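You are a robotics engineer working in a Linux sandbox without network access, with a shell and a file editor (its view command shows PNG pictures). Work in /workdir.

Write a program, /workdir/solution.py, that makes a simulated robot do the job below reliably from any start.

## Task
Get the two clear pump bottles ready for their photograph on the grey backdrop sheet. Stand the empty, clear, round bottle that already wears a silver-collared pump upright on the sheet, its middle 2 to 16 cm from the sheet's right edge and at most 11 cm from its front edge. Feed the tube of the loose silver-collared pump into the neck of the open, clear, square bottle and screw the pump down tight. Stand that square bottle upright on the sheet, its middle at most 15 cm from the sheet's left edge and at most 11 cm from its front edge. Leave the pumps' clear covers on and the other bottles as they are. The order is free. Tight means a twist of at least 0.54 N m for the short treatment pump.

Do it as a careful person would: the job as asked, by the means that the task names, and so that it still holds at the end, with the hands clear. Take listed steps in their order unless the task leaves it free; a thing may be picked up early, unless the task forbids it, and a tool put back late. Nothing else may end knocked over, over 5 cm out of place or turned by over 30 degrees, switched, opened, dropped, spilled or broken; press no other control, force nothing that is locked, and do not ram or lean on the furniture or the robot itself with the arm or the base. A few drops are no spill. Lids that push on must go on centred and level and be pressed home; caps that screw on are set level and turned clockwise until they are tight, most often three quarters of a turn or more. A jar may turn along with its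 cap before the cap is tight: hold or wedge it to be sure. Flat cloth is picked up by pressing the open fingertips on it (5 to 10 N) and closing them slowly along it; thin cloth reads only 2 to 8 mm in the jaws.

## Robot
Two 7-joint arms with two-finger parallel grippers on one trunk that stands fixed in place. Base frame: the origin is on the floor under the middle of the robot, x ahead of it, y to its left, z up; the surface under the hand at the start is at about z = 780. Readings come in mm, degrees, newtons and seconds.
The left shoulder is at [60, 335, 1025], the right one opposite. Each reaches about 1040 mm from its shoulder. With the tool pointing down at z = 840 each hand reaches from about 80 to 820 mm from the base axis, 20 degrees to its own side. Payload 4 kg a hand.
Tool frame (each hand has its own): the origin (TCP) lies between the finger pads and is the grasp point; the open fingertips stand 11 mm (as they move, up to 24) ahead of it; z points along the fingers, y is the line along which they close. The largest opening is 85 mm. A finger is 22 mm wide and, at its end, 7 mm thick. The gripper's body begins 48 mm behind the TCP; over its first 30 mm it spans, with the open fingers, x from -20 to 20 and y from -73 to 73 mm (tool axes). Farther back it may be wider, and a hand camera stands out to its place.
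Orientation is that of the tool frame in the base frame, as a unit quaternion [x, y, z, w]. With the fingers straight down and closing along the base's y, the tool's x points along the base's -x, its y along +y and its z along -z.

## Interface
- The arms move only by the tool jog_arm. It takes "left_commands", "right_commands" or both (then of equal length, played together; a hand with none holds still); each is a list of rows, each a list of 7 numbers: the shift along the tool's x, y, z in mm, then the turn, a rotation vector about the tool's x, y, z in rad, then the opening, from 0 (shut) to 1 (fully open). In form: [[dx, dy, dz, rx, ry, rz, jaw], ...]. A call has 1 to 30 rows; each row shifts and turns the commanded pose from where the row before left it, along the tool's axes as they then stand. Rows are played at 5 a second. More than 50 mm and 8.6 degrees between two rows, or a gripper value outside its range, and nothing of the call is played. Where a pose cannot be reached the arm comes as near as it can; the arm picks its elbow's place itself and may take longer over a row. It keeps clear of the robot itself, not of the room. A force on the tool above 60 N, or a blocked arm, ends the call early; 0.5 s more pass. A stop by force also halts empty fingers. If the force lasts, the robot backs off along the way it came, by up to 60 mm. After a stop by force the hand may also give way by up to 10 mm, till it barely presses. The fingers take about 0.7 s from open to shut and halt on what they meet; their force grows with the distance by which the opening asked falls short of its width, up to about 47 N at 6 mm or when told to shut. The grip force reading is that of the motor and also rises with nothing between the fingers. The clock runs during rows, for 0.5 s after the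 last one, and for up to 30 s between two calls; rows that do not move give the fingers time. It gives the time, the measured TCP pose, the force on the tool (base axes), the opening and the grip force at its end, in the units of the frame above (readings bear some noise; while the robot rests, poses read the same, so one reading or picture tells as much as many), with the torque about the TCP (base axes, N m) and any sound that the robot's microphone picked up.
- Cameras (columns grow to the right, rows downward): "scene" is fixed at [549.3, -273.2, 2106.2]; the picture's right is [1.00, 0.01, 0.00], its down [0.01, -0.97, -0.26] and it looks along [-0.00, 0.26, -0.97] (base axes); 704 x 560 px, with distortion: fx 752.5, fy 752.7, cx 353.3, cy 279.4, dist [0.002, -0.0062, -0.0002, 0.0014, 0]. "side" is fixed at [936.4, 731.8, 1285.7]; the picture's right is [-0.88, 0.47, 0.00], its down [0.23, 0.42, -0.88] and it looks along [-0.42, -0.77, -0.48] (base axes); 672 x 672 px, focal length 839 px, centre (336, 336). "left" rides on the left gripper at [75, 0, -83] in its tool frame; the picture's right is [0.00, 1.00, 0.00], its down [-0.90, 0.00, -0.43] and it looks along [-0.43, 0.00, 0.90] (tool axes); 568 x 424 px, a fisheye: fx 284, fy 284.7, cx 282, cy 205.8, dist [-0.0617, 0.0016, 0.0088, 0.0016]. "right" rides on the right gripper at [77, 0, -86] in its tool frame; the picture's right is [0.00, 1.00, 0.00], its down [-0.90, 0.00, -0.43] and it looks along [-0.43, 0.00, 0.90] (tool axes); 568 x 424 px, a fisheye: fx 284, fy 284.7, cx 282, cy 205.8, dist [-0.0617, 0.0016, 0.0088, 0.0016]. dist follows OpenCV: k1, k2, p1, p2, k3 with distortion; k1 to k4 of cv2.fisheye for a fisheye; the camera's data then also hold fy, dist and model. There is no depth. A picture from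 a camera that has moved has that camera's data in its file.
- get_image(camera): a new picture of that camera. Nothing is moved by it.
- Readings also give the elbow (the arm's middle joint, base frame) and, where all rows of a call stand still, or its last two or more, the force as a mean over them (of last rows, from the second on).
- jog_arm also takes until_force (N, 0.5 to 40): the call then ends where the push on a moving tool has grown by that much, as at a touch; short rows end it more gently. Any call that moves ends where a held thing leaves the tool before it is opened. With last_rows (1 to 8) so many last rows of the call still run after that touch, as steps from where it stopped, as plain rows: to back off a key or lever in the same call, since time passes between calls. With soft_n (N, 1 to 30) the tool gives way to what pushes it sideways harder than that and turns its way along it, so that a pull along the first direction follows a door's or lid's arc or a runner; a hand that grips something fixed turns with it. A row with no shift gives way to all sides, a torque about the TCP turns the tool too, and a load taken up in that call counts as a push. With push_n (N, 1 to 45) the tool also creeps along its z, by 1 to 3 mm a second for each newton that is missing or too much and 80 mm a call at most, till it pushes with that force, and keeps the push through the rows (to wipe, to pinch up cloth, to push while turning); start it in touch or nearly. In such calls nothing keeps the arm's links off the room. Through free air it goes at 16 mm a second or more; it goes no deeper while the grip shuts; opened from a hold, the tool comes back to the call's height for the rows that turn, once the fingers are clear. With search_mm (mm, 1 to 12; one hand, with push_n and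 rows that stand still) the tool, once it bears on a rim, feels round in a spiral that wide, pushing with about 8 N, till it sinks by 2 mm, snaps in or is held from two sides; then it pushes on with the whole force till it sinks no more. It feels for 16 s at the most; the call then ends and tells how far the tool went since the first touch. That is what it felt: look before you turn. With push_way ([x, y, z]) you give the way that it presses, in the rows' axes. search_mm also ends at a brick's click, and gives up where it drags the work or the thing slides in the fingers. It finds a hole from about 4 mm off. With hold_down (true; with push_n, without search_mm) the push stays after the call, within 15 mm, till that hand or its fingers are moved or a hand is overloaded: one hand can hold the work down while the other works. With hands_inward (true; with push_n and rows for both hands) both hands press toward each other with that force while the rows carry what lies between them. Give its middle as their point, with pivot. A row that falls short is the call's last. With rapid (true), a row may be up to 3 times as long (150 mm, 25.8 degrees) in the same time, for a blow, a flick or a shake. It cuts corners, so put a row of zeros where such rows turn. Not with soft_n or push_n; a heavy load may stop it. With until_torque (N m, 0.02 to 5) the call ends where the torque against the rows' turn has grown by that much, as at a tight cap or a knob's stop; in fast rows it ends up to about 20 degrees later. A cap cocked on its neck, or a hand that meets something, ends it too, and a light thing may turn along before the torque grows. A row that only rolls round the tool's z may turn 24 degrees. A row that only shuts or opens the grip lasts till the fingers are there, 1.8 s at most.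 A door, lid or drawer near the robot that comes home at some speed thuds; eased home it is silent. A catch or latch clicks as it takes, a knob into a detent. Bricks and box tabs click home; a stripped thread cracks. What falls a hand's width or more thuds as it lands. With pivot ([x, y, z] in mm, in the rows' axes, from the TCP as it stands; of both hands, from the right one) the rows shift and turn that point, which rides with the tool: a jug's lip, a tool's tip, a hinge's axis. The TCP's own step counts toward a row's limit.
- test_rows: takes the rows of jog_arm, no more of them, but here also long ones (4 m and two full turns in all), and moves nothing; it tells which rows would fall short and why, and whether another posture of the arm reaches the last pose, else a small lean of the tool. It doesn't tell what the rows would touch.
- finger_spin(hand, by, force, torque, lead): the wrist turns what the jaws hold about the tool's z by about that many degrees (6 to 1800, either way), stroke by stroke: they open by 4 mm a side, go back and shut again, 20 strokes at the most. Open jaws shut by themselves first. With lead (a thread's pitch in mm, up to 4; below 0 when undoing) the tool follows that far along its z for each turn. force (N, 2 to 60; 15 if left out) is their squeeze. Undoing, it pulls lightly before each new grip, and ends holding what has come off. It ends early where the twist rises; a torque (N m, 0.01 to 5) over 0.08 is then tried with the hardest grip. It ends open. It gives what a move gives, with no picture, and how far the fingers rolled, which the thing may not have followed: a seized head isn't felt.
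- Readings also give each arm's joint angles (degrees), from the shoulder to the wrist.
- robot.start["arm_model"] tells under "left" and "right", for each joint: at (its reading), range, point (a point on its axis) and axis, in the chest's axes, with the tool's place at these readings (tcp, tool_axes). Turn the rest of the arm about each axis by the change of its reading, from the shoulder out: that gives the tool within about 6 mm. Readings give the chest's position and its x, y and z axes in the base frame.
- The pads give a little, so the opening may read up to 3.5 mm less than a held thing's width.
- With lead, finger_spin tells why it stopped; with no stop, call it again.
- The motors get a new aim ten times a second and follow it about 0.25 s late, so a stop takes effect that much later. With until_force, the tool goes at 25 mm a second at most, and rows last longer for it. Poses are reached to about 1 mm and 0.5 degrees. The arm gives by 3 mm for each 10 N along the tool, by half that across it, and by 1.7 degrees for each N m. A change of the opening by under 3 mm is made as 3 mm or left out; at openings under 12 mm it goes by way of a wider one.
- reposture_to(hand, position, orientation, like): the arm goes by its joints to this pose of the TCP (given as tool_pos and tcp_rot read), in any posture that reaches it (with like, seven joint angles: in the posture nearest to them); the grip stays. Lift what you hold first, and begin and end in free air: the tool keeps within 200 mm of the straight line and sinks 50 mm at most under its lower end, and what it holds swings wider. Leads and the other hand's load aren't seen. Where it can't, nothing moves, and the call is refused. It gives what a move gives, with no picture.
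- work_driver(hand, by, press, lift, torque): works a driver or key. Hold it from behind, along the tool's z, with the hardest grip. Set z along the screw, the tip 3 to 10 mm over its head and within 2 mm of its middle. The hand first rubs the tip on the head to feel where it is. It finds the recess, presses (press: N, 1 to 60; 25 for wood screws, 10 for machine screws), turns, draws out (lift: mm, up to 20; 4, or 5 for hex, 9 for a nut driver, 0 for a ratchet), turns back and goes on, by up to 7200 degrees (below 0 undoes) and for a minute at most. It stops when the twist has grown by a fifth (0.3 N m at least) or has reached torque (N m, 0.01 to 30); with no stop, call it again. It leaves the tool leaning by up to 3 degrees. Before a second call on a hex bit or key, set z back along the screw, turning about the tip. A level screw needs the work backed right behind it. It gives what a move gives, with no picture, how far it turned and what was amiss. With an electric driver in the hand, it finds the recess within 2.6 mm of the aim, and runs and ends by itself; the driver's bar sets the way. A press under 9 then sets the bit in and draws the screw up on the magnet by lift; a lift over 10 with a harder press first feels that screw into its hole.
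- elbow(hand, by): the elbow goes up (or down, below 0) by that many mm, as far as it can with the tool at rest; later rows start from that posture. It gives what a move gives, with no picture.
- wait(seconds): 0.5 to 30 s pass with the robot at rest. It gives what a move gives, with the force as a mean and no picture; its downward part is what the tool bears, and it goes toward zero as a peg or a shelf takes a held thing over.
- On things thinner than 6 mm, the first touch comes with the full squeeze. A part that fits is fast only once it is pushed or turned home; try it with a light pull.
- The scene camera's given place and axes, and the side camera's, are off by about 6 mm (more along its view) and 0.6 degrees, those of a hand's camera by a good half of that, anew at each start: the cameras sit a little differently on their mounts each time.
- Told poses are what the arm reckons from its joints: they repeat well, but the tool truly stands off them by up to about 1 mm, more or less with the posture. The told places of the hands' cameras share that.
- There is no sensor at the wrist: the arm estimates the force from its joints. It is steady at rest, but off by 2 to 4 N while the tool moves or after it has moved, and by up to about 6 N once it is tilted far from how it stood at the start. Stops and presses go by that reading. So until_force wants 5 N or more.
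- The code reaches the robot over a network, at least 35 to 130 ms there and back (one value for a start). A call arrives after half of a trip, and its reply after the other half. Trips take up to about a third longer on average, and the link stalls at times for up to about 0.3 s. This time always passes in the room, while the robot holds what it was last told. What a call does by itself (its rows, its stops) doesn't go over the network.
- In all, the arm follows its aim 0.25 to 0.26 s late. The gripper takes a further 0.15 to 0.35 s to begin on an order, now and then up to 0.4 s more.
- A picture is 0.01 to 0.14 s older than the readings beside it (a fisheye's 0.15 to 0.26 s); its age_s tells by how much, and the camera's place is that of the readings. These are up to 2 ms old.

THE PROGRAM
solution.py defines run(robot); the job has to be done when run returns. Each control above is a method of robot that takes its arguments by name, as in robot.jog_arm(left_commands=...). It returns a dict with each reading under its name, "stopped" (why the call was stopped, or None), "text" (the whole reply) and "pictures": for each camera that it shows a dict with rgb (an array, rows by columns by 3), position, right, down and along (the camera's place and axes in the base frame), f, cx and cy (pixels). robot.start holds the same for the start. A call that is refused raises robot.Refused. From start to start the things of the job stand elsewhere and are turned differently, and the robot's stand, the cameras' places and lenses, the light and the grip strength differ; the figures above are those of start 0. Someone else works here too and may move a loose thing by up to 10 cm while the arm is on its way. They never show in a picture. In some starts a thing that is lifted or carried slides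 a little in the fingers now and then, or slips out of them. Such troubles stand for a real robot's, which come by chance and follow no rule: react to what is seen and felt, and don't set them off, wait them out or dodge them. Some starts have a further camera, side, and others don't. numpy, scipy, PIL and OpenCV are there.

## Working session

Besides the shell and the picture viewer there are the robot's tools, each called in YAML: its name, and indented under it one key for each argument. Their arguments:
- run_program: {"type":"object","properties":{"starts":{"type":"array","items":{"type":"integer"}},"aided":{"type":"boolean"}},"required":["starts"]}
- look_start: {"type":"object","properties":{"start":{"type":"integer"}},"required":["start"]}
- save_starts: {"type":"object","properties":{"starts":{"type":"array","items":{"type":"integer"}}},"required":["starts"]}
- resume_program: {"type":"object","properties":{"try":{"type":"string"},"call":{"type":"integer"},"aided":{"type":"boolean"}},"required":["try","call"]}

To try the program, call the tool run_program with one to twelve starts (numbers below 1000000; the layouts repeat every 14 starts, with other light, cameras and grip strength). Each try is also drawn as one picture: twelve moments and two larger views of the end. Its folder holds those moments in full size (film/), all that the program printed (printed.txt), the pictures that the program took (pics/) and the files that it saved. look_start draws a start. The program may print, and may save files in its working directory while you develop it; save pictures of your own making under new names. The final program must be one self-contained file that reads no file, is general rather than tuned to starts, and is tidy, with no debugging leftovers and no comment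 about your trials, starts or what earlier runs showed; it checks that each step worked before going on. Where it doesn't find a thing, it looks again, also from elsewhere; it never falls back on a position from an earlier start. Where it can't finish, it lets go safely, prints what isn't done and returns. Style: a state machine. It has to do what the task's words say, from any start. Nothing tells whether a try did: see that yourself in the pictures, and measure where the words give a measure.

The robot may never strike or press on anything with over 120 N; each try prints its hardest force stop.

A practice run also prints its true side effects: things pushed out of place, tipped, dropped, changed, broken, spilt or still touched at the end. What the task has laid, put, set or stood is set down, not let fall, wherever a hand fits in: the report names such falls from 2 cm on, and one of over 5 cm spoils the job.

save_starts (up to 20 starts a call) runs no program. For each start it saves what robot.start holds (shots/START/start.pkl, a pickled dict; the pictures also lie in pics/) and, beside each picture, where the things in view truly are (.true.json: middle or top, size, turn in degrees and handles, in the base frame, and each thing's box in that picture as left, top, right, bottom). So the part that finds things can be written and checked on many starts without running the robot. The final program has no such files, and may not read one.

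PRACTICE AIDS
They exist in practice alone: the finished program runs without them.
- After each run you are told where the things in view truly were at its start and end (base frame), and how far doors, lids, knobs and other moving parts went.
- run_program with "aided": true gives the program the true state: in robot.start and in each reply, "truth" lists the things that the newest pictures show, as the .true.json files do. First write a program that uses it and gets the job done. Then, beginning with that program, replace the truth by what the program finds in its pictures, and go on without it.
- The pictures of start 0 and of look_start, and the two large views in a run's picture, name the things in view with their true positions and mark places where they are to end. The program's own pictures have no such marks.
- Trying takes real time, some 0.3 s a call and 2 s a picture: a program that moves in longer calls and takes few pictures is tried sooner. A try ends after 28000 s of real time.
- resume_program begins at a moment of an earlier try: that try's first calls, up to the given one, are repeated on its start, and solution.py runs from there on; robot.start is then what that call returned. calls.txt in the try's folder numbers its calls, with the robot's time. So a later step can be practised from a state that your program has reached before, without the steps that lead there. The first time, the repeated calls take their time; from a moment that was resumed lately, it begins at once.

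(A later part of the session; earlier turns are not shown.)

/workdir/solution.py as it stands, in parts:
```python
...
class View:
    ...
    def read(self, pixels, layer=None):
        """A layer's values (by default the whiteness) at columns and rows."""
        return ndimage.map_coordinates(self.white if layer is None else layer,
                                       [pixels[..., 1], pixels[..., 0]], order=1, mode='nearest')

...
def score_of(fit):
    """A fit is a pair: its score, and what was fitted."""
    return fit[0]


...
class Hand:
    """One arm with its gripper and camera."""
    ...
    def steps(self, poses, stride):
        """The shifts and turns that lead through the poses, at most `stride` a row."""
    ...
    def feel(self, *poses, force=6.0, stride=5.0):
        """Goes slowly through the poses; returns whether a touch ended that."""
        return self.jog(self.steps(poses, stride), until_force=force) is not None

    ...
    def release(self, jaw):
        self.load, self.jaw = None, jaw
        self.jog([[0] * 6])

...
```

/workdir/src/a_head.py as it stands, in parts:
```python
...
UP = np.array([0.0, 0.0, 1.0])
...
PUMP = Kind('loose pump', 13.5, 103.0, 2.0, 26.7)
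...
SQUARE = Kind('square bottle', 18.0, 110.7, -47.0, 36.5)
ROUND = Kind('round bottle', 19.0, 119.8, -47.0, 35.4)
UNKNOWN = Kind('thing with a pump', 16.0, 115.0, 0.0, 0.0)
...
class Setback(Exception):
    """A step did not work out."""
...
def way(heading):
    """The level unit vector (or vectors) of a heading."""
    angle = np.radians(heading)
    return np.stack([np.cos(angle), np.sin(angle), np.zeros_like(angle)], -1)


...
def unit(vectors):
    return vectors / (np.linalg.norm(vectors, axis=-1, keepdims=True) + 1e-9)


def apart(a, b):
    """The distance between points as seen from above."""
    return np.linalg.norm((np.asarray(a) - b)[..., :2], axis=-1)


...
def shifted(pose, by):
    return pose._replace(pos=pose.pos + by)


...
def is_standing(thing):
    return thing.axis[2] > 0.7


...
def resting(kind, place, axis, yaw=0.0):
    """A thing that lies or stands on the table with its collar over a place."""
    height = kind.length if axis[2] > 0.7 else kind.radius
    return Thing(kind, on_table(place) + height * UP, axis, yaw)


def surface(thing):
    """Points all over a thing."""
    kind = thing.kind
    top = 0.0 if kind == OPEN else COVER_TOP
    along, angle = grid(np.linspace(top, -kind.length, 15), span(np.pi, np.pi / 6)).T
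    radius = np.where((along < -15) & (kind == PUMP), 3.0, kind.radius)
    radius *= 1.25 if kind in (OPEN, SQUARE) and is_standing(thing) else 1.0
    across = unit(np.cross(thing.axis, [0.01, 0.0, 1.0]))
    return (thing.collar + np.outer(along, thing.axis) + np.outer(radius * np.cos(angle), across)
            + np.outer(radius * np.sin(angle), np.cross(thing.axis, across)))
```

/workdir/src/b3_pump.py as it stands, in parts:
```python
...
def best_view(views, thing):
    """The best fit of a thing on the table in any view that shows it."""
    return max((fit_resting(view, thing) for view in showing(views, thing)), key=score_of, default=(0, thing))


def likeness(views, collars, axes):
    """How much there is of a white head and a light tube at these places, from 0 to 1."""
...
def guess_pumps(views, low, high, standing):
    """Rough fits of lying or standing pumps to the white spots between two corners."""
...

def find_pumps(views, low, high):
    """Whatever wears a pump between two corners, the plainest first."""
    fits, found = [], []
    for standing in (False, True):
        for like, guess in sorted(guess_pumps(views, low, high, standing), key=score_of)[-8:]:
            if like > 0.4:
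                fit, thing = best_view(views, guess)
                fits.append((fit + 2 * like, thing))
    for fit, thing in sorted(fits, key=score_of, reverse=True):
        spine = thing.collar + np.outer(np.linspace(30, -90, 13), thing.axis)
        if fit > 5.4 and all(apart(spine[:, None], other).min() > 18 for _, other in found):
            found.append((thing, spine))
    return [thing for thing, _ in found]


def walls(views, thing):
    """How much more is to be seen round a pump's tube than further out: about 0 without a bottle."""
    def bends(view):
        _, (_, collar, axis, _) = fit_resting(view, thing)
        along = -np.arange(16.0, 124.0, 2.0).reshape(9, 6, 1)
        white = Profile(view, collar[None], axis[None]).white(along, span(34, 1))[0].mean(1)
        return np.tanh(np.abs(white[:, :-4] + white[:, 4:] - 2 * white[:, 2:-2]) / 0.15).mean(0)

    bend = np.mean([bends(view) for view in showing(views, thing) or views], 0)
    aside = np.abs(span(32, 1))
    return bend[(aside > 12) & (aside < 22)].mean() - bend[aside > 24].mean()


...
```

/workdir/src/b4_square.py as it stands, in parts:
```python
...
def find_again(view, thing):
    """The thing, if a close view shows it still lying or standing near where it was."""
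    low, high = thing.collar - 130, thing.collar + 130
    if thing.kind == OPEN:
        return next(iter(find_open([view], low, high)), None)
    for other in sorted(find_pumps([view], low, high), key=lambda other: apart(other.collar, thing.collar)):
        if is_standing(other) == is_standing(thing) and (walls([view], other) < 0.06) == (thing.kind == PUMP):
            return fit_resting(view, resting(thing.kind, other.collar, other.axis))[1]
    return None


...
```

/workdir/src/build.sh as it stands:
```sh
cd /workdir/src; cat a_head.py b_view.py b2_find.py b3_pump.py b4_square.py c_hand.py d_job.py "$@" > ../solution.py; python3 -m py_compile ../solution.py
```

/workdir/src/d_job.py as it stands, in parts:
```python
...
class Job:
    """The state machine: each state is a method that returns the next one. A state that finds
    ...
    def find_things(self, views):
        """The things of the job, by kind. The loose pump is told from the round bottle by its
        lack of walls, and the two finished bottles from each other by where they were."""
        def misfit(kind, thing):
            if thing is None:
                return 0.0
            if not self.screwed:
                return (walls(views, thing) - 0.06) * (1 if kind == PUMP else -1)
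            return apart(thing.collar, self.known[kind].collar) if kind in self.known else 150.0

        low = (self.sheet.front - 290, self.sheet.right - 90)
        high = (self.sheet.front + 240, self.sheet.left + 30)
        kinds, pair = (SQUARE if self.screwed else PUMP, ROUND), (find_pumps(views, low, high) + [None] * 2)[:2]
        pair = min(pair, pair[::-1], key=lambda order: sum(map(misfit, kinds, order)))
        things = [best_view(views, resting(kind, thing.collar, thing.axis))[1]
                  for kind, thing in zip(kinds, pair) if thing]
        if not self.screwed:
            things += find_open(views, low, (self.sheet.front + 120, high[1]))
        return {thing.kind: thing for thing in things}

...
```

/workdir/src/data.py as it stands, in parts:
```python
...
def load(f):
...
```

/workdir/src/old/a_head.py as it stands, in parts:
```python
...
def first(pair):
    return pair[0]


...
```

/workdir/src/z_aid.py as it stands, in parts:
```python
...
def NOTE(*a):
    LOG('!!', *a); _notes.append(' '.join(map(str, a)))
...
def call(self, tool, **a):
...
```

```bash
cd /workdir/src; python3 - <<'E'
s=open('b3_pump.py').read()
old=s[s.index("def find_pumps(views, low, high):"):s.index("def walls(views, thing):")]
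new='''def find_pumps(views, low, high, expected):
    """Whatever wears a pump between two corners, the plainest first. A fainter sign will do for
    a thing that is where it is expected."""
    guesses = [(likeness(views, thing.collar[None], thing.axis[None])[0], thing._replace(kind=UNKNOWN))
               for thing in expected]
    for standing in (False, True):
        best = sorted(guess_pumps(views, low, high, standing), key=score_of)[-8:]
        guesses += [guess for guess in best if score_of(guess) > 0.4]
    fits, found = [], []
    for like, guess in guesses:
        fit, thing = best_view(views, guess)
        near = any(np.linalg.norm(thing.collar - other.collar) < 18 for other in expected)
        fits.append((fit + 2 * like, thing, near))
    for fit, thing, near in sorted(fits, key=score_of, reverse=True):
        spine = thing.collar + np.outer(np.linspace(30, -90, 13), thing.axis)
        if fit > (4.9 if near else 5.6) and all(apart(spine[:, None], other).min() > 18 for _, other in found):
            found.append((thing, spine))
    return [thing for thing, _ in found]


'''
s=s.replace(old,new); open('b3_pump.py','w').write(s)
s=open('b4_square.py').read()
s=s.replace("""    for other in sorted(find_pumps([view], low, high), key=lambda other: apart(other.collar, thing.collar)):
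""","""    others = find_pumps([view], low, high, [thing])
    for other in sorted(others, key=lambda other: apart(other.collar, thing.collar)):
""")
open('b4_square.py','w').write(s)
s=open('a_head.py').read()
s=s.replace('''def surface(thing):''','''def settled(thing):
    """A thing as it lies or stands on the table once it is let go."""
    axis = UP if is_standing(thing) else unit(thing.axis * [1, 1, 0])
    return resting(thing.kind, thing.collar, axis, thing.yaw)


def surface(thing):''')
open('a_head.py','w').write(s)
s=open('d_job.py').read()
s=s.replace("""        kinds, pair = (SQUARE if self.screwed else PUMP, ROUND), (find_pumps(views, low, high) + [None] * 2)[:2]
""","""        kinds = (SQUARE if self.screwed else PUMP, ROUND)
        expected = [settled(self.known[kind]) for kind in kinds if kind in self.known]
        pair = (find_pumps(views, low, high, expected) + [None] * 2)[:2]
""")
open('d_job.py','w').write(s)
E
cat > y_fault.py <<'E'


# ======== development fault injection, keyed by the start number's thousands
import os
_fault = int(os.getcwd().rsplit('start', 1)[-1].split('_')[0].split('/')[0]) // 1400 if 'start' in os.getcwd() else 0
_fired = set(); _count = {}
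def _once(tag, n=1):
    _count[tag] = _count.get(tag, 0) + 1
    return _count[tag] == n
_jog = Hand.jog
def _faulty_jog(self, steps, **o):
    k = self.load and self.load.kind; st = _state[0]; share = None
    if k and len(steps) > 3:
        if _fault == 1 and st == 'fetch_square' and not o and _once('a'): share = 0.4
        if _fault == 2 and st == 'feed_tube' and o and _once('a'): share = 0.0
        if _fault == 3 and st == 'feed_tube' and o and _once('a'): share = 0.4
        if _fault == 4 and st == 'stand_square' and _once('a'): share = 0.5
        if _fault == 5 and st == 'move_lying' and _once('a'): share = 0.5
        if _fault == 6 and st == 'stand_lying' and _once('a'): share = 0.85
        if _fault == 10 and st == 'stand_lying' and _once('a'): share = 0.45
        if _fault == 11 and st == 'fetch_pump' and _once('a'): share = 0.5
        if _fault == 12 and st == 'feed_tube' and _once('a'): share = 0.7
    if share is None: return _jog(self, steps, **o)
    n = int(len(steps) * share); NOTE('FAULT drop', k.name, st)
    rows = [[*map(float, s), 0.0] for s in steps[:n]] + [[*map(float, s), (k.gap + 12) / 85] for s in (steps[n:n + 3] if _fault != 2 else [[0] * 6] * 3)]
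    self.rig.call('jog_arm', **{self.side + '_commands': rows})
    if _fault in (1, 3, 4): self.load = None; self.jaw = 70; _jog(self, [[0] * 6]); raise Setback('FAULT left behind')
    return _jog(self, [[0] * 6] * 3)
Hand.jog = _faulty_jog
_press = Job.press_pump
def _faulty_press(self):
    if _fault in (7, 13) and _once('a'):
        NOTE('FAULT no press'); h = self.right; h.feel(shifted(h.pose, np.array([3.0 if _fault == 7 else 0, -3.5, -9]))); return h.release(50)
    return _press(self)
Job.press_pump = _faulty_press
_goal = Job.goal
def _faulty_goal(self, kind):
    g = _goal(self, kind)
    if _fault == 8 and _once(kind.name): NOTE('FAULT goal'); return g + ([-75, 20, 0] if kind == SQUARE else [-20, 85, 0])
    return g
Job.goal = _faulty_goal
_take = Job.take
def _faulty_take(self, kind, planner, gap=None):
    if _fault == 9 and _once(kind.name + _state[0]):
        t = self.seen[kind]; a = 137.0 * len(_count) + 40; d = 80 * way(a); NOTE('FAULT nudge', kind.name, d)
        self.seen[kind] = t._replace(collar=t.collar + d)
    return _take(self, kind, planner, gap)
Job.take = _faulty_take
_collar = Job.collar_height
def _faulty_collar(self):
    h = _collar(self)
    if _fault == 14 and _once('a', 2): NOTE('FAULT not down'); return 0.0
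    return h
Job.collar_height = _faulty_collar
E
sh build.sh z_aid.py y_fault.py; grep -n "getcwd" ../solution.py | head -2
```

```text
1331:_fault = int(os.getcwd().rsplit('start', 1)[-1].split('_')[0].split('/')[0]) // 1400 if 'start' in os.getcwd() else 0
```

run_program:
  starts: [1400,2801,4202,5603,7004,8405,9806,11207,12608,14009,15410,16811]
  aided: true

```text
start 1400: the program ran to its end; ended at 320 s after 159 calls; force stops 0; side effects: none; picture: runs/016_start1400/film.png
truly, at the start (base frame, mm): round bottle middle [758.0, -34.0, 799.0], turned 103.0 degrees; backdrop's right end top [718.0, -165.0, 780.0], turned -90.0 degrees; square bottle middle [567.0, 110.0, 838.0], turned 72.0 degrees; backdrop's left end top [718.0, 268.0, 780.0], turned -90.0 degrees; overcap middle [487.0, -121.0, 794.0], turned -89.0 degrees; clear square bottle pump head middle [485.0, -121.0, 794.0], slid to -0.0 (shut 0.0, open 5.0); short treatment pump middle [553.0, -121.0, 794.0], turned -89.0 degrees; round bottle middle [717.0, 111.0, 799.0], turned 2.0 degrees
truly, at the end (base frame, mm): round bottle middle [714.0, -167.0, 843.0], turned 56.0 degrees; backdrop's right end top [718.0, -165.0, 780.0], turned -90.0 degrees; square bottle middle [715.0, 266.0, 838.0], turned 49.0 degrees; backdrop's left end top [718.0, 268.0, 780.0], turned -90.0 degrees; overcap middle [714.0, -167.0, 924.0], turned 56.0 degrees; clear round bottle pump head middle [714.0, -167.0, 925.0], slid to -0.0 (shut 0.0, open 5.0); treatment pump middle [714.0, -167.0, 853.0], turned 56.0 degrees; overcap middle [715.0, 266.0, 915.0], turned -108.0 degrees; clear square bottle pump head middle [715.0, 266.0, 917.0], slid to -0.0 (shut 0.0, open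 5.0); short treatment pump middle [715.0, 266.0, 849.0], turned -108.0 degrees; round bottle middle [717.0, 111.0, 799.0], turned 2.0 degrees; round bottle middle [755.0, 111.0, 799.0], turned 2.0 degrees; round bottle middle [793.0, 112.0, 799.0], turned 1.0 degrees; round bottle middle [830.0, 114.0, 799.0], turned -179.0 degrees; overcap middle [827.0, -447.0, 927.0], turned -90.0 degrees; clear lotion sample bottle pump head middle [827.0, -447.0, 929.0], slid to -0.0 (shut 0.0, open 5.0)
truly, parts that move: clear square bottle pump head slides from 0 (shut) to 5 (open) mm: -0 at the start, -0 to -0 on the way, -0 at the end; clear lotion sample bottle pump head slides from 0 (shut) to 5 (open) mm: -0 at the start, -0 to -0 on the way, -0 at the end; clear round bottle pump head slides from 0 (shut) to 5 (open) mm: -0 at the start, -0 to -0 on the way, -0 at the end
FAULT drop open square bottle fetch_square
t29 fetch_square SETBACK FAULT left behind
Both bottles stand ready on the sheet. t=320 16 states []

start 2801: the program ran to its end; ended at 294 s after 145 calls; force stops 0; side effects: none; picture: runs/016_start2801/film.png
truly, at the start (base frame, mm): round bottle middle [758.0, -84.0, 799.0], turned 103.0 degrees; backdrop's right end top [718.0, -215.0, 780.0], turned -90.0 degrees; square bottle middle [573.0, 49.0, 838.0], turned 141.0 degrees; backdrop's left end top [718.0, 218.0, 780.0], turned -90.0 degrees; clear square bottle pump head middle [485.0, -171.0, 794.0], slid to -0.0 (shut 0.0, open 5.0); overcap middle [487.0, -171.0, 794.0], turned -89.0 degrees; short treatment pump middle [553.0, -171.0, 794.0], turned -89.0 degrees; round bottle middle [717.0, 61.0, 799.0], turned 2.0 degrees; round bottle middle [755.0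, 61.0, 799.0], turned 2.0 degrees; overcap middle [827.0, -497.0, 927.0], turned -90.0 degrees; clear lotion sample bottle pump head middle [827.0, -497.0, 929.0], slid to -0.0 (shut 0.0, open 5.0); drip tray middle [775.0, -445.0, 791.0], turned -90.0 degrees
truly, at the end (base frame, mm): round bottle middle [717.0, -217.0, 843.0], turned 56.0 degrees; backdrop's right end top [718.0, -215.0, 780.0], turned -90.0 degrees; square bottle middle [716.0, 216.0, 838.0], turned 139.0 degrees; backdrop's left end top [718.0, 218.0, 780.0], turned -90.0 degrees; overcap middle [717.0, -217.0, 923.0], turned 56.0 degrees; clear round bottle pump head middle [717.0, -217.0, 925.0], slid to -0.0 (shut 0.0, open 5.0); overcap middle [716.0, 216.0, 915.0], turned -102.0 degrees; clear square bottle pump head middle [716.0, 216.0, 917.0], slid to -0.0 (shut 0.0, open 5.0); treatment pump middle [717.0, -217.0, 853.0], turned 56.0 degrees; short treatment pump middle [716.0, 216.0, 849.0], turned -102.0 degrees; round bottle middle [717.0, 61.0, 799.0], turned 2.0 degrees; round bottle middle [755.0, 61.0, 799.0], turned 2.0 degrees; round bottle middle [793.0, 62.0, 799.0], turned 1.0 degrees; slim bottle middle [795.0, 360.0, 854.0], turned -90.0 degrees; round bottle middle [830.0, 64.0, 799.0], turned -179.0 degrees; slim bottle middle [785.0, 425.0, 854.0], turned -90.0 degrees
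truly, parts that move: clear square bottle pump head slides from 0 (shut) to 5 (open) mm: -0 at the start, -0 to -0 on the way, -0 at the end; clear lotion sample bottle pump head slides from 0 (shut) to 5 (open) mm: -0 at the start, -0 to -0 on the way, -0 at the end; brown slim bottle pump head slides from 0 (shut) to 5 (open) mm: -0 at the start, -0 to -0 on the way, -0 at the end; clear round bottle pump head slides from 0 (shut) to 5 (open) mm: -0 at the start, -0 to -0 on the way, -0 at the end
FAULT drop loose pump feed_tube
t59 feed_tube SLID short treatment pump [-95.  -0.  35.] now [557.0, 26.0, 863.0] 39.0 15 hands [30, 151]
t61 feed_tube SETBACK the loose pump slipped out of the right hand
t96 reseat MOVED short treatment pump [  0.  -2. -11.] now [561.0, 24.0, 856.0] 45.0 10 hands [34, 39]
Both bottles stand ready on the sheet. t=294 15 states ['reseat']

start 4202: the program ran to its end; ended at 314 s after 146 calls; force stops 0; side effects: none; picture: runs/016_start4202/film.png
truly, at the start (base frame, mm): round bottle middle [758.0, -84.0, 799.0], turned 103.0 degrees; backdrop's right end top [718.0, -215.0, 780.0], turned -90.0 degrees; square bottle middle [550.0, 62.0, 838.0], turned 9.0 degrees; backdrop's left end top [718.0, 218.0, 780.0], turned -90.0 degrees; overcap middle [487.0, -171.0, 794.0], turned -89.0 degrees; clear square bottle pump head middle [485.0, -171.0, 794.0], slid to -0.0 (shut 0.0, open 5.0); short treatment pump middle [553.0, -171.0, 794.0], turned -89.0 degrees; round bottle middle [717.0, 61.0, 799.0], turned 2.0 degrees
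truly, at the end (base frame, mm): round bottle middle [718.0, -214.0, 843.0], turned 56.0 degrees; backdrop's right end top [718.0, -215.0, 780.0], turned -90.0 degrees; square bottle middle [717.0, 214.0, 838.0], turned 49.0 degrees; backdrop's left end top [718.0, 218.0, 780.0], turned -90.0 degrees; overcap middle [718.0, -214.0, 923.0], turned 56.0 degrees; clear round bottle pump head middle [718.0, -214.0, 925.0], slid to -0.0 (shut 0.0, open 5.0); overcap middle [717.0, 214.0, 915.0], turned -103.0 degrees; clear square bottle pump head middle [717.0, 214.0, 917.0], slid to -0.0 (shut 0.0, open 5.0); treatment pump middle [718.0, -214.0, 853.0], turned 56.0 degrees; short treatment pump middle [717.0, 214.0, 849.0], turned -103.0 degrees; round bottle middle [717.0, 61.0, 799.0], turned 2.0 degrees; round bottle middle [755.0, 61.0, 799.0], turned 2.0 degrees; round bottle middle [793.0, 62.0, 799.0], turned 1.0 degrees; round bottle middle [830.0, 64.0, 799.0], turned -179.0 degrees; slim bottle middle [795.0, 360.0, 854.0], turned -90.0 degrees; overcap middle [827.0, -497.0, 927.0], turned -90.0 degrees
truly, parts that move: clear square bottle pump head slides from 0 (shut) to 5 (open) mm: -0 at the start, -0 to -0 on the way, -0 at the end; clear round bottle pump head slides from 0 (shut) to 5 (open) mm: -0 at the start, -0 to -0 on the way, -0 at the end; clear lotion sample bottle pump head slides from 0 (shut) to 5 (open) mm: -0 at the start, -0 to -0 on the way, -0 at the end
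FAULT drop loose pump feed_tube
t62 feed_tube SLID short treatment pump [-45.  -2.  22.] now [561.0, 31.0, 863.0] 35.0 7 hands [28, 100]
t63 feed_tube SETBACK FAULT left behind
t90 reseat MOVED short treatment pump [-5.  0. -9.] now [556.0, 31.0, 854.0] 40.0 5 hands [28, 60]
Both bottles stand ready on the sheet. t=313 15 states ['reseat']

start 5603: the program ran to its end; ended at 262 s after 176 calls; force stops 0; side effects: none; picture: runs/016_start5603/film.png
truly, at the start (base frame, mm): round bottle middle [808.0, -134.0, 799.0], turned 103.0 degrees; backdrop's right end top [768.0, -265.0, 780.0], turned -90.0 degrees; square bottle middle [611.0, 15.0, 838.0], turned 99.0 degrees; backdrop's left end top [768.0, 168.0, 780.0], turned -90.0 degrees; overcap middle [537.0, -204.0, 793.0], turned -90.0 degrees; clear square bottle pump head middle [535.0, -204.0, 793.0], slid to -0.0 (shut 0.0, open 5.0); short treatment pump middle [603.0, -204.0, 793.0], turned -90.0 degrees; round bottle middle [767.0, 11.0, 799.0], turned 2.0 degrees; round bottle middle [805.0, 11.0, 799.0], turned 2.0 degrees
truly, at the end (base frame, mm): round bottle middle [808.0, -134.0, 799.0], turned 103.0 degrees; backdrop's right end top [768.0, -265.0, 780.0], turned -90.0 degrees; square bottle middle [575.0, 29.0, 838.0], turned 107.0 degrees; backdrop's left end top [768.0, 168.0, 780.0], turned -90.0 degrees; overcap middle [575.0, 29.0, 919.0], turned 106.0 degrees; clear square bottle pump head middle [575.0, 29.0, 921.0], slid to -0.0 (shut 0.0, open 5.0); short treatment pump middle [575.0, 29.0, 853.0], turned 106.0 degrees; round bottle middle [767.0, 11.0, 799.0], turned 2.0 degrees; round bottle middle [805.0, 11.0, 799.0], turned 2.0 degrees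; slim bottle middle [845.0, 310.0, 854.0], turned -90.0 degrees; round bottle middle [843.0, 12.0, 799.0], turned 1.0 degrees; treatment pump middle [818.0, -131.0, 799.0], turned 103.0 degrees; slim bottle middle [835.0, 375.0, 854.0], turned -90.0 degrees; clear round bottle pump head middle [889.0, -115.0, 799.0], slid to -0.0 (shut 0.0, open 5.0); overcap middle [887.0, -116.0, 799.0], turned 103.0 degrees; overcap middle [840.0, 445.0, 946.0], turned -90.0 degrees
truly, parts that move: clear square bottle pump head slides from 0 (shut) to 5 (open) mm: -0 at the start, -0 to -0 on the way, -0 at the end; brown slim bottle pump head slides from 0 (shut) to 5 (open) mm: -0 at the start, -0 to -0 on the way, -0 at the end; clear round bottle pump head slides from 0 (shut) to 5 (open) mm: -0 at the start, -0 to -0 on the way, -0 at the end
t95 seat_pump SETBACK the right hand fell short
t118 screw SETBACK the right hand fell short
t128 screw SETBACK the right hand fell short
t137 screw SETBACK the right hand fell short
t146 screw SETBACK the right hand fell short
t156 screw SETBACK the right hand fell short
t165 screw SETBACK the right hand fell short
t175 screw SETBACK the right hand fell short
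t185 screw SETBACK the right hand fell short
Not done: the round bottle was not seen standing in its place. t=262 34 states []

start 7004: the program ran to its end; ended at 318 s after 157 calls; force stops 0; side effects: none; picture: runs/016_start7004/film.png
truly, at the start (base frame, mm): round bottle middle [808.0, -84.0, 799.0], turned 103.0 degrees; backdrop's right end top [768.0, -215.0, 780.0], turned -90.0 degrees; square bottle middle [594.0, 42.0, 838.0], turned -5.0 degrees; backdrop's left end top [768.0, 218.0, 780.0], turned -90.0 degrees; overcap middle [537.0, -171.0, 794.0], turned -89.0 degrees; clear square bottle pump head middle [535.0, -171.0, 794.0], slid to -0.0 (shut 0.0, open 5.0); short treatment pump middle [603.0, -171.0, 794.0], turned -89.0 degrees; round bottle middle [767.0, 61.0, 799.0], turned 2.0 degrees; round bottle middle [805.0, 61.0, 799.0], turned 2.0 degrees
truly, at the end (base frame, mm): round bottle middle [766.0, -213.0, 843.0], turned 56.0 degrees; backdrop's right end top [768.0, -215.0, 780.0], turned -90.0 degrees; square bottle middle [766.0, 217.0, 838.0], turned 48.0 degrees; backdrop's left end top [768.0, 218.0, 780.0], turned -90.0 degrees; overcap middle [766.0, -213.0, 924.0], turned 56.0 degrees; clear round bottle pump head middle [766.0, -213.0, 925.0], slid to -0.0 (shut 0.0, open 5.0); overcap middle [766.0, 217.0, 915.0], turned -107.0 degrees; clear square bottle pump head middle [766.0, 217.0, 917.0], slid to -0.0 (shut 0.0, open 5.0); treatment pump middle [766.0, -213.0, 853.0], turned 56.0 degrees; short treatment pump middle [766.0, 217.0, 849.0], turned -107.0 degrees; round bottle middle [767.0, 61.0, 799.0], turned 2.0 degrees; round bottle middle [805.0, 61.0, 799.0], turned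 2.0 degrees; round bottle middle [843.0, 62.0, 799.0], turned 1.0 degrees; slim bottle middle [845.0, 360.0, 854.0], turned -90.0 degrees; round bottle middle [880.0, 64.0, 799.0], turned -179.0 degrees
truly, parts that move: clear square bottle pump head slides from 0 (shut) to 5 (open) mm: -0 at the start, -0 to -0 on the way, -0 at the end; clear round bottle pump head slides from 0 (shut) to 5 (open) mm: -0 at the start, -0 to -0 on the way, -0 at the end; clear lotion sample bottle pump head slides from 0 (shut) to 5 (open) mm: -0 at the start, -0 to -0 on the way, -0 at the end
FAULT drop round bottle move_lying
Both bottles stand ready on the sheet. t=318 15 states []

start 8405: the program ran to its end; ended at 321 s after 165 calls; force stops 0; side effects: none; picture: runs/016_start8405/film.png
truly, at the start (base frame, mm): round bottle middle [758.0, -134.0, 799.0], turned 103.0 degrees; backdrop's right end top [718.0, -265.0, 780.0], turned -90.0 degrees; square bottle middle [575.0, -12.0, 838.0], turned -114.0 degrees; backdrop's left end top [718.0, 168.0, 780.0], turned -90.0 degrees; overcap middle [487.0, -221.0, 794.0], turned -89.0 degrees; clear square bottle pump head middle [485.0, -221.0, 794.0], slid to -0.0 (shut 0.0, open 5.0); short treatment pump middle [553.0, -221.0, 794.0], turned -89.0 degrees; round bottle middle [717.0, 11.0, 799.0], turned 2.0 degrees; slim bottle middle [795.0, 310.0, 854.0], turned -90.0 degrees; round bottle middle [755.0, 11.0, 799.0], turned 2.0 degrees; slim bottle middle [785.0, 375.0, 854.0], turned -90.0 degrees; overcap middle [790.0, 445.0, 946.0], turned -90.0 degrees; brown slim bottle pump head middle [790.0, 445.0, 948.0], slid to -0.0 (shut 0.0, open 5.0); round bottle middle [793.0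, 12.0, 799.0], turned 1.0 degrees; medium treatment pump middle [790.0, 445.0, 864.0], turned -90.0 degrees; round bottle middle [830.0, 14.0, 799.0], turned -179.0 degrees
truly, at the end (base frame, mm): round bottle middle [714.0, -265.0, 843.0], turned 56.0 degrees; backdrop's right end top [718.0, -265.0, 780.0], turned -90.0 degrees; square bottle middle [715.0, 170.0, 838.0], turned -131.0 degrees; backdrop's left end top [718.0, 168.0, 780.0], turned -90.0 degrees; overcap middle [715.0, 170.0, 915.0], turned -110.0 degrees; clear square bottle pump head middle [715.0, 170.0, 917.0], slid to -0.0 (shut 0.0, open 5.0); overcap middle [714.0, -265.0, 923.0], turned 56.0 degrees; clear round bottle pump head middle [714.0, -265.0, 925.0], slid to -0.0 (shut 0.0, open 5.0); short treatment pump middle [715.0, 170.0, 849.0], turned -110.0 degrees; treatment pump middle [714.0, -265.0, 853.0], turned 56.0 degrees; round bottle middle [717.0, 11.0, 799.0], turned 2.0 degrees; slim bottle middle [795.0, 310.0, 854.0], turned -90.0 degrees; round bottle middle [755.0, 11.0, 799.0], turned 2.0 degrees; round bottle middle [793.0, 12.0, 799.0], turned 1.0 degrees; overcap middle [790.0, 445.0, 946.0], turned -90.0 degrees; brown slim bottle pump head middle [790.0, 445.0, 948.0], slid to -0.0 (shut 0.0, open 5.0)
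truly, parts that move: clear square bottle pump head slides from 0 (shut) to 5 (open) mm: -0 at the start, -0 to -0 on the way, -0 at the end; brown slim bottle pump head slides from 0 (shut) to 5 (open) mm: -0 at the start, -0 to -0 on the way, -0 at the end; clear round bottle pump head slides from 0 (shut) to 5 (open) mm: -0 at the start, -0 to -0 on the way, -0 at the end; clear lotion sample bottle pump head slides from 0 (shut) to 5 (open) mm: -0 at the start, -0 to -0 on the way, -0 at the end
FAULT drop round bottle stand_lying
t232 stand_lying SETBACK the right hand fell short
t240 recover SETBACK the right hand fell short
Both bottles stand ready on the sheet. t=320 17 states []

start 9806: the program ran to its end; ended at 312 s after 224 calls; force stops 0; side effects: none; picture: runs/016_start9806/film.png
truly, at the start (base frame, mm): round bottle middle [808.0, -134.0, 799.0], turned 103.0 degrees; backdrop's right end top [768.0, -265.0, 780.0], turned -90.0 degrees; square bottle middle [600.0, 16.0, 838.0], turned -29.0 degrees; backdrop's left end top [768.0, 168.0, 780.0], turned -90.0 degrees; overcap middle [537.0, -221.0, 794.0], turned -89.0 degrees; clear square bottle pump head middle [535.0, -221.0, 794.0], slid to -0.0 (shut 0.0, open 5.0); short treatment pump middle [603.0, -221.0, 794.0], turned -89.0 degrees; round bottle middle [767.0, 11.0, 799.0], turned 2.0 degrees
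truly, at the end (base frame, mm): round bottle middle [808.0, -134.0, 799.0], turned 103.0 degrees; backdrop's right end top [768.0, -265.0, 780.0], turned -90.0 degrees; square bottle middle [575.0, 29.0, 838.0], turned -71.0 degrees; backdrop's left end top [768.0, 168.0, 780.0], turned -90.0 degrees; overcap middle [586.0, 25.0, 927.0], turned 13.0 degrees; clear square bottle pump head middle [586.0, 25.0, 929.0], slid to -0.0 (shut 0.0, open 5.0); short treatment pump middle [572.0, 31.0, 863.0], turned 13.0 degrees; round bottle middle [767.0, 11.0, 799.0], turned 2.0 degrees; round bottle middle [805.0, 11.0, 799.0], turned 2.0 degrees; slim bottle middle [845.0, 310.0, 854.0], turned -90.0 degrees; round bottle middle [843.0, 12.0, 799.0], turned 1.0 degrees; treatment pump middle [818.0, -131.0, 799.0], turned 103.0 degrees; slim bottle middle [835.0, 375.0, 854.0], turned -90.0 degrees; overcap middle [840.0, 445.0, 946.0], turned -90.0 degrees; brown slim bottle pump head middle [840.0, 445.0, 948.0], slid to -0.0 (shut 0.0, open 5.0); clear round bottle pump head middle [889.0, -115.0, 799.0], slid to -0.0 (shut 0.0, open 5.0)
truly, parts that move: clear square bottle pump head slides from 0 (shut) to 5 (open) mm: -0 at the start, -0 to -0 on the way, -0 at the end; brown slim bottle pump head slides from 0 (shut) to 5 (open) mm: -0 at the start, -0 to -0 on the way, -0 at the end; clear round bottle pump head slides from 0 (shut) to 5 (open) mm: -0 at the start, -0 to -0 on the way, -0 at the end
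t54 fetch_pump SETBACK the loose pump slipped out of the right hand
FAULT no press
t159 seat_pump SETBACK the right hand fell short
t164 recover SETBACK the right hand fell short
t175 reseat SETBACK the right hand fell short
t185 screw SETBACK the right hand fell short
t194 screw SETBACK the right hand fell short
t204 screw SETBACK the right hand fell short
t214 screw SETBACK the right hand fell short
Not done: the round bottle was not seen standing in its place. t=312 43 states ['reseat', 'reseat', 'reseat', 'reseat', 'reseat', 'reseat', 'reseat']

start 11207: the program ran to its end; ended at 808 s after 393 calls; force stops 0; side effects: none; picture: runs/016_start11207/film.png
truly, at the start (base frame, mm): round bottle middle [758.0, -83.0, 799.0], turned 103.0 degrees; backdrop's right end top [718.0, -215.0, 780.0], turned -90.0 degrees; square bottle middle [569.0, 60.0, 838.0], turned -134.0 degrees; backdrop's left end top [718.0, 218.0, 780.0], turned -90.0 degrees; overcap middle [487.0, -171.0, 794.0], turned -89.0 degrees; clear square bottle pump head middle [485.0, -171.0, 794.0], slid to -0.0 (shut 0.0, open 5.0); short treatment pump middle [553.0, -171.0, 794.0], turned -89.0 degrees; round bottle middle [717.0, 61.0, 799.0], turned 2.0 degrees; slim bottle middle [795.0, 360.0, 854.0], turned -90.0 degrees; round bottle middle [755.0, 61.0, 799.0], turned 2.0 degrees; slim bottle middle [785.0, 425.0, 854.0], turned -90.0 degrees; overcap middle [790.0, 495.0, 946.0], turned -90.0 degrees; round bottle middle [793.0, 62.0, 799.0], turned 1.0 degrees; brown slim bottle pump head middle [790.0, 495.0, 948.0], slid to -0.0 (shut 0.0, open 5.0); medium treatment pump middle [790.0, 495.0, 864.0], turned -90.0 degrees; round bottle middle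 [830.0, 64.0, 799.0], turned -179.0 degrees
truly, at the end (base frame, mm): round bottle middle [758.0, -83.0, 799.0], turned 103.0 degrees; backdrop's right end top [718.0, -215.0, 780.0], turned -90.0 degrees; square bottle middle [642.0, 234.0, 838.0], turned -129.0 degrees; backdrop's left end top [718.0, 218.0, 780.0], turned -90.0 degrees; overcap middle [641.0, 234.0, 914.0], turned -125.0 degrees; clear square bottle pump head middle [641.0, 234.0, 916.0], slid to -0.0 (shut 0.0, open 5.0); short treatment pump middle [642.0, 234.0, 848.0], turned -125.0 degrees; round bottle middle [717.0, 61.0, 799.0], turned 2.0 degrees; round bottle middle [755.0, 61.0, 799.0], turned 2.0 degrees; round bottle middle [793.0, 62.0, 799.0], turned 1.0 degrees; treatment pump middle [768.0, -81.0, 799.0], turned 103.0 degrees; round bottle middle [830.0, 64.0, 799.0], turned -179.0 degrees; slim bottle middle [795.0, 360.0, 854.0], turned -90.0 degrees; clear round bottle pump head middle [839.0, -65.0, 799.0], slid to -0.0 (shut 0.0, open 5.0); overcap middle [837.0, -65.0, 799.0], turned 103.0 degrees; slim bottle middle [785.0, 425.0, 854.0], turned -90.0 degrees
truly, parts that move: clear square bottle pump head slides from 0 (shut) to 5 (open) mm: -0 at the start, -0 to -0 on the way, -0 at the end; brown slim bottle pump head slides from 0 (shut) to 5 (open) mm: -0 at the start, -0 to -0 on the way, -0 at the end; clear round bottle pump head slides from 0 (shut) to 5 (open) mm: -0 at the start, -0 to -0 on the way, -0 at the end
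FAULT goal
t252 move_standing SETBACK the left hand fell short
t291 move_standing SETBACK the left hand fell short
t328 move_standing SETBACK the left hand fell short
t366 move_standing SETBACK the left hand fell short
t404 move_standing SETBACK the left hand fell short
t442 move_standing SETBACK the left hand fell short
t481 move_standing SETBACK the left hand fell short
t518 move_standing SETBACK the left hand fell short
Not done: the round bottle was not seen standing in its place. t=808 56 states ['reseat', 'reseat', 'move_standing', 'move_standing', 'move_standing', 'move_standing', 'move_standing', 'move_standing', 'move_standing', 'move_standing', 'move_standing', 'move_standing', 'move_standing', 'move_standing', 'move_standing', 'move_standing', 'move_standing']

start 12608: the program ran to its end; ended at 405 s after 205 calls; force stops 0; side effects: none; picture: runs/016_start12608/film.png
truly, at the start (base frame, mm): round bottle middle [708.0, -134.0, 799.0], turned 103.0 degrees; backdrop's right end top [668.0, -265.0, 780.0], turned -90.0 degrees; square bottle middle [503.0, 6.0, 838.0], turned 121.0 degrees; backdrop's left end top [668.0, 168.0, 780.0], turned -90.0 degrees; short treatment pump middle [503.0, -221.0, 794.0], turned -89.0 degrees; clear square bottle pump head middle [435.0, -221.0, 794.0], slid to -0.0 (shut 0.0, open 5.0); overcap middle [437.0, -221.0, 794.0], turned -89.0 degrees; round bottle middle [667.0, 11.0, 799.0], turned 2.0 degrees; round bottle middle [705.0, 11.0, 799.0], turned 2.0 degrees; round bottle middle [743.0, 12.0, 799.0], turned 1.0 degrees; slim bottle middle [745.0, 310.0, 854.0], turned -90.0 degrees; round bottle middle [780.0, 14.0, 799.0], turned -179.0 degrees; treatment pump middle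 [718.0, -131.0, 799.0], turned 103.0 degrees; overcap middle [777.0, -547.0, 927.0], turned -90.0 degrees; clear lotion sample bottle pump head middle [777.0, -547.0, 929.0], slid to -0.0 (shut 0.0, open 5.0); slim bottle middle [735.0, 375.0, 854.0], turned -90.0 degrees
truly, at the end (base frame, mm): round bottle middle [667.0, -262.0, 843.0], turned 56.0 degrees; backdrop's right end top [668.0, -265.0, 780.0], turned -90.0 degrees; square bottle middle [668.0, 168.0, 838.0], turned 140.0 degrees; backdrop's left end top [668.0, 168.0, 780.0], turned -90.0 degrees; overcap middle [667.0, -262.0, 923.0], turned 56.0 degrees; overcap middle [668.0, 168.0, 915.0], turned -112.0 degrees; clear round bottle pump head middle [667.0, -262.0, 925.0], slid to -0.0 (shut 0.0, open 5.0); clear square bottle pump head middle [668.0, 168.0, 917.0], slid to -0.0 (shut 0.0, open 5.0); treatment pump middle [667.0, -262.0, 853.0], turned 56.0 degrees; short treatment pump middle [668.0, 168.0, 849.0], turned -112.0 degrees; round bottle middle [667.0, 11.0, 799.0], turned 2.0 degrees; slim bottle middle [745.0, 310.0, 854.0], turned -90.0 degrees; round bottle middle [705.0, 11.0, 799.0], turned 2.0 degrees; round bottle middle [743.0, 12.0, 799.0], turned 1.0 degrees; overcap middle [740.0, 445.0, 946.0], turned -90.0 degrees; brown slim bottle pump head middle [740.0, 445.0, 948.0], slid to -0.0 (shut 0.0, open 5.0)
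truly, parts that move: clear square bottle pump head slides from 0 (shut) to 5 (open) mm: -0 at the start, -0 to -0 on the way, -0 at the end; clear lotion sample bottle pump head slides from 0 (shut) to 5 (open) mm: -0 at the start, -0 to -0 on the way, -0 at the end; brown slim bottle pump head slides from 0 (shut) to 5 (open) mm: -0 at the start, -0 to -0 on the way, -0 at the end; clear round bottle pump head slides from 0 (shut) to 5 (open) mm: -0 at the start, -0 to -0 on the way, -0 at the end
FAULT nudge open square bottle [-79.9   4.2   0. ]
FAULT nudge loose pump [ 55.6 -57.5   0. ]
t47 fetch_pump SETBACK the loose pump is not where it was
FAULT nudge round bottle [-1.4 80.   0. ]
t246 move_lying SETBACK the round bottle cannot be taken where it is
FAULT nudge round bottle [-53.5 -59.5   0. ]
t312 stand_lying SETBACK the round bottle is not where it was
Both bottles stand ready on the sheet. t=405 24 states []

start 14009: the program ran to its end; ended at 353 s after 181 calls; force stops 0; side effects: none; picture: runs/016_start14009/film.png
truly, at the start (base frame, mm): round bottle middle [758.0, -84.0, 799.0], turned 103.0 degrees; backdrop's right end top [718.0, -215.0, 780.0], turned -90.0 degrees; square bottle middle [575.0, 68.0, 838.0], turned -74.0 degrees; backdrop's left end top [718.0, 218.0, 780.0], turned -90.0 degrees; overcap middle [487.0, -154.0, 793.0], turned -90.0 degrees; clear square bottle pump head middle [485.0, -154.0, 793.0], slid to -0.0 (shut 0.0, open 5.0); short treatment pump middle [553.0, -154.0, 793.0], turned -90.0 degrees; round bottle middle [717.0, 61.0, 799.0], turned 2.0 degrees; overcap middle [827.0, -497.0, 927.0], turned -90.0 degrees; clear lotion sample bottle pump head middle [827.0, -497.0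, 929.0], slid to -0.0 (shut 0.0, open 5.0)
truly, at the end (base frame, mm): round bottle middle [718.0, -215.0, 843.0], turned 101.0 degrees; backdrop's right end top [718.0, -215.0, 780.0], turned -90.0 degrees; square bottle middle [718.0, 212.0, 838.0], turned -41.0 degrees; backdrop's left end top [718.0, 218.0, 780.0], turned -90.0 degrees; overcap middle [718.0, -215.0, 924.0], turned 101.0 degrees; clear round bottle pump head middle [718.0, -215.0, 925.0], slid to -0.0 (shut 0.0, open 5.0); overcap middle [718.0, 212.0, 915.0], turned -39.0 degrees; clear square bottle pump head middle [718.0, 212.0, 917.0], slid to -0.0 (shut 0.0, open 5.0); treatment pump middle [718.0, -215.0, 853.0], turned 101.0 degrees; short treatment pump middle [718.0, 212.0, 849.0], turned -39.0 degrees; round bottle middle [717.0, 61.0, 799.0], turned 2.0 degrees; round bottle middle [755.0, 61.0, 799.0], turned 2.0 degrees; round bottle middle [793.0, 62.0, 799.0], turned 1.0 degrees; round bottle middle [830.0, 64.0, 799.0], turned -179.0 degrees; slim bottle middle [795.0, 360.0, 854.0], turned -90.0 degrees; slim bottle middle [785.0, 425.0, 854.0], turned -90.0 degrees
truly, parts that move: clear square bottle pump head slides from 0 (shut) to 5 (open) mm: -0 at the start, -0 to -0 on the way, -0 at the end; clear lotion sample bottle pump head slides from 0 (shut) to 5 (open) mm: -0 at the start, -0 to -0 on the way, -0 at the end; clear round bottle pump head slides from 0 (shut) to 5 (open) mm: -0 at the start, -0 to -0 on the way, -0 at the end
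FAULT drop round bottle stand_lying
t230 stand_lying SETBACK the round bottle slipped out of the right hand
Both bottles stand ready on the sheet. t=353 18 states []

start 15410: the program ran to its end; ended at 378 s after 197 calls; force stops 0; side effects: none; picture: runs/016_start15410/film.png
truly, at the start (base frame, mm): round bottle middle [758.0, -84.0, 799.0], turned 103.0 degrees; backdrop's right end top [718.0, -215.0, 780.0], turned -90.0 degrees; square bottle middle [571.0, 68.0, 838.0], turned 26.0 degrees; backdrop's left end top [718.0, 218.0, 780.0], turned -90.0 degrees; overcap middle [487.0, -154.0, 793.0], turned -90.0 degrees; clear square bottle pump head middle [485.0, -154.0, 793.0], slid to -0.0 (shut 0.0, open 5.0); short treatment pump middle [553.0, -154.0, 793.0], turned -90.0 degrees; overcap middle [827.0, -497.0, 927.0], turned -90.0 degrees; clear lotion sample bottle pump head middle [827.0, -497.0, 929.0], slid to -0.0 (shut 0.0, open 5.0); drip tray middle [775.0, -445.0, 791.0], turned -90.0 degrees; treatment pump middle [827.0, -497.0, 857.0], turned -90.0 degrees
truly, at the end (base frame, mm): round bottle middle [719.0, -214.0, 843.0], turned 57.0 degrees; backdrop's right end top [718.0, -215.0, 780.0], turned -90.0 degrees; square bottle middle [718.0, 214.0, 838.0], turned 50.0 degrees; backdrop's left end top [718.0, 218.0, 780.0], turned -90.0 degrees; overcap middle [719.0, -214.0, 923.0], turned 57.0 degrees; clear round bottle pump head middle [719.0, -214.0, 925.0], slid to -0.0 (shut 0.0, open 5.0); overcap middle [718.0, 214.0, 915.0], turned -97.0 degrees; clear square bottle pump head middle [718.0, 214.0, 917.0], slid to -0.0 (shut 0.0, open 5.0); treatment pump middle [719.0, -214.0, 853.0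], turned 57.0 degrees; short treatment pump middle [718.0, 214.0, 849.0], turned -97.0 degrees; round bottle middle [717.0, 61.0, 799.0], turned 2.0 degrees; round bottle middle [755.0, 61.0, 799.0], turned 2.0 degrees; round bottle middle [793.0, 62.0, 799.0], turned 1.0 degrees; round bottle middle [830.0, 64.0, 799.0], turned -179.0 degrees; slim bottle middle [795.0, 360.0, 854.0], turned -90.0 degrees; slim bottle middle [785.0, 425.0, 854.0], turned -90.0 degrees
truly, parts that move: clear square bottle pump head slides from 0 (shut) to 5 (open) mm: -0 at the start, -0 to -0 on the way, -0 at the end; clear lotion sample bottle pump head slides from 0 (shut) to 5 (open) mm: -0 at the start, -0 to -0 on the way, -0 at the end; clear round bottle pump head slides from 0 (shut) to 5 (open) mm: -0 at the start, -0 to -0 on the way, -0 at the end
FAULT drop loose pump fetch_pump
t55 fetch_pump SLID short treatment pump [-63.  91. -18.] now [646.0, -181.0, 794.0] 176.0 90 hands [236, 209]
t55 fetch_pump SETBACK the loose pump slipped out of the right hand
Both bottles stand ready on the sheet. t=378 20 states []

start 16811: the program ran to its end; ended at 368 s after 172 calls; force stops 0; side effects: none; picture: runs/016_start16811/film.png
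truly, at the start (base frame, mm): round bottle middle [758.0, -83.0, 799.0], turned 103.0 degrees; backdrop's right end top [718.0, -215.0, 780.0], turned -90.0 degrees; square bottle middle [577.0, 70.0, 838.0], turned -90.0 degrees; backdrop's left end top [718.0, 218.0, 780.0], turned -90.0 degrees; overcap middle [487.0, -171.0, 794.0], turned -89.0 degrees; clear square bottle pump head middle [485.0, -171.0, 794.0], slid to -0.0 (shut 0.0, open 5.0); short treatment pump middle [553.0, -171.0, 794.0], turned -89.0 degrees; round bottle middle [717.0, 61.0, 799.0], turned 2.0 degrees; round bottle middle [755.0, 61.0, 799.0], turned 2.0 degrees
truly, at the end (base frame, mm): round bottle middle [717.0, -215.0, 843.0], turned 56.0 degrees; backdrop's right end top [718.0, -215.0, 780.0], turned -90.0 degrees; square bottle middle [712.0, 220.0, 839.0], turned -40.0 degrees; backdrop's left end top [718.0, 218.0, 780.0], turned -90.0 degrees; overcap middle [717.0, -215.0, 924.0], turned 56.0 degrees; clear round bottle pump head middle [716.0, -215.0, 925.0], slid to -0.0 (shut 0.0, open 5.0); overcap middle [712.0, 220.0, 915.0], turned -102.0 degrees; clear square bottle pump head middle [712.0, 220.0, 917.0], slid to -0.0 (shut 0.0, open 5.0); treatment pump middle [717.0, -215.0, 853.0], turned 56.0 degrees; short treatment pump middle [712.0, 220.0, 849.0], turned -102.0 degrees; round bottle middle [717.0, 61.0, 799.0], turned 2.0 degrees; round bottle middle [755.0, 61.0, 799.0], turned 2.0 degrees; round bottle middle [793.0, 62.0, 799.0], turned 1.0 degrees; round bottle middle [830.0, 64.0, 799.0], turned -179.0 degrees; slim bottle middle [795.0, 360.0, 854.0], turned -90.0 degrees; overcap middle [827.0, -497.0, 927.0], turned -90.0 degrees
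truly, parts that move: clear square bottle pump head slides from 0 (shut) to 5 (open) mm: -0 at the start, -0 to -0 on the way, -0 at the end; clear round bottle pump head slides from 0 (shut) to 5 (open) mm: -0 at the start, -0 to -0 on the way, -0 at the end; clear lotion sample bottle pump head slides from 0 (shut) to 5 (open) mm: -0 at the start, -0 to -0 on the way, -0 at the end
FAULT drop loose pump feed_tube
t56 feed_tube SLID short treatment pump [-96.   1.  38.] now [561.0, 31.0, 870.0] 41.0 15 hands [35, 153]
t58 feed_tube SETBACK the loose pump slipped out of the right hand
t115 reseat SETBACK something is in the way to the collar
t141 reseat MOVED short treatment pump [ 0. -3. -9.] now [558.0, 25.0, 864.0] 44.0 13 hands [38, 41]
t170 reseat MOVED short treatment pump [ 0.  3. -9.] now [558.0, 29.0, 853.0] 45.0 1 hands [28, 56]
t237 stand_square SLID square bottle [-5. -0. -5.] now [714.0, 217.0, 845.0] -40.0 2 hands [1, 480]
Both bottles stand ready on the sheet. t=368 22 states ['reseat', 'reseat', 'reseat', 'reseat']
```

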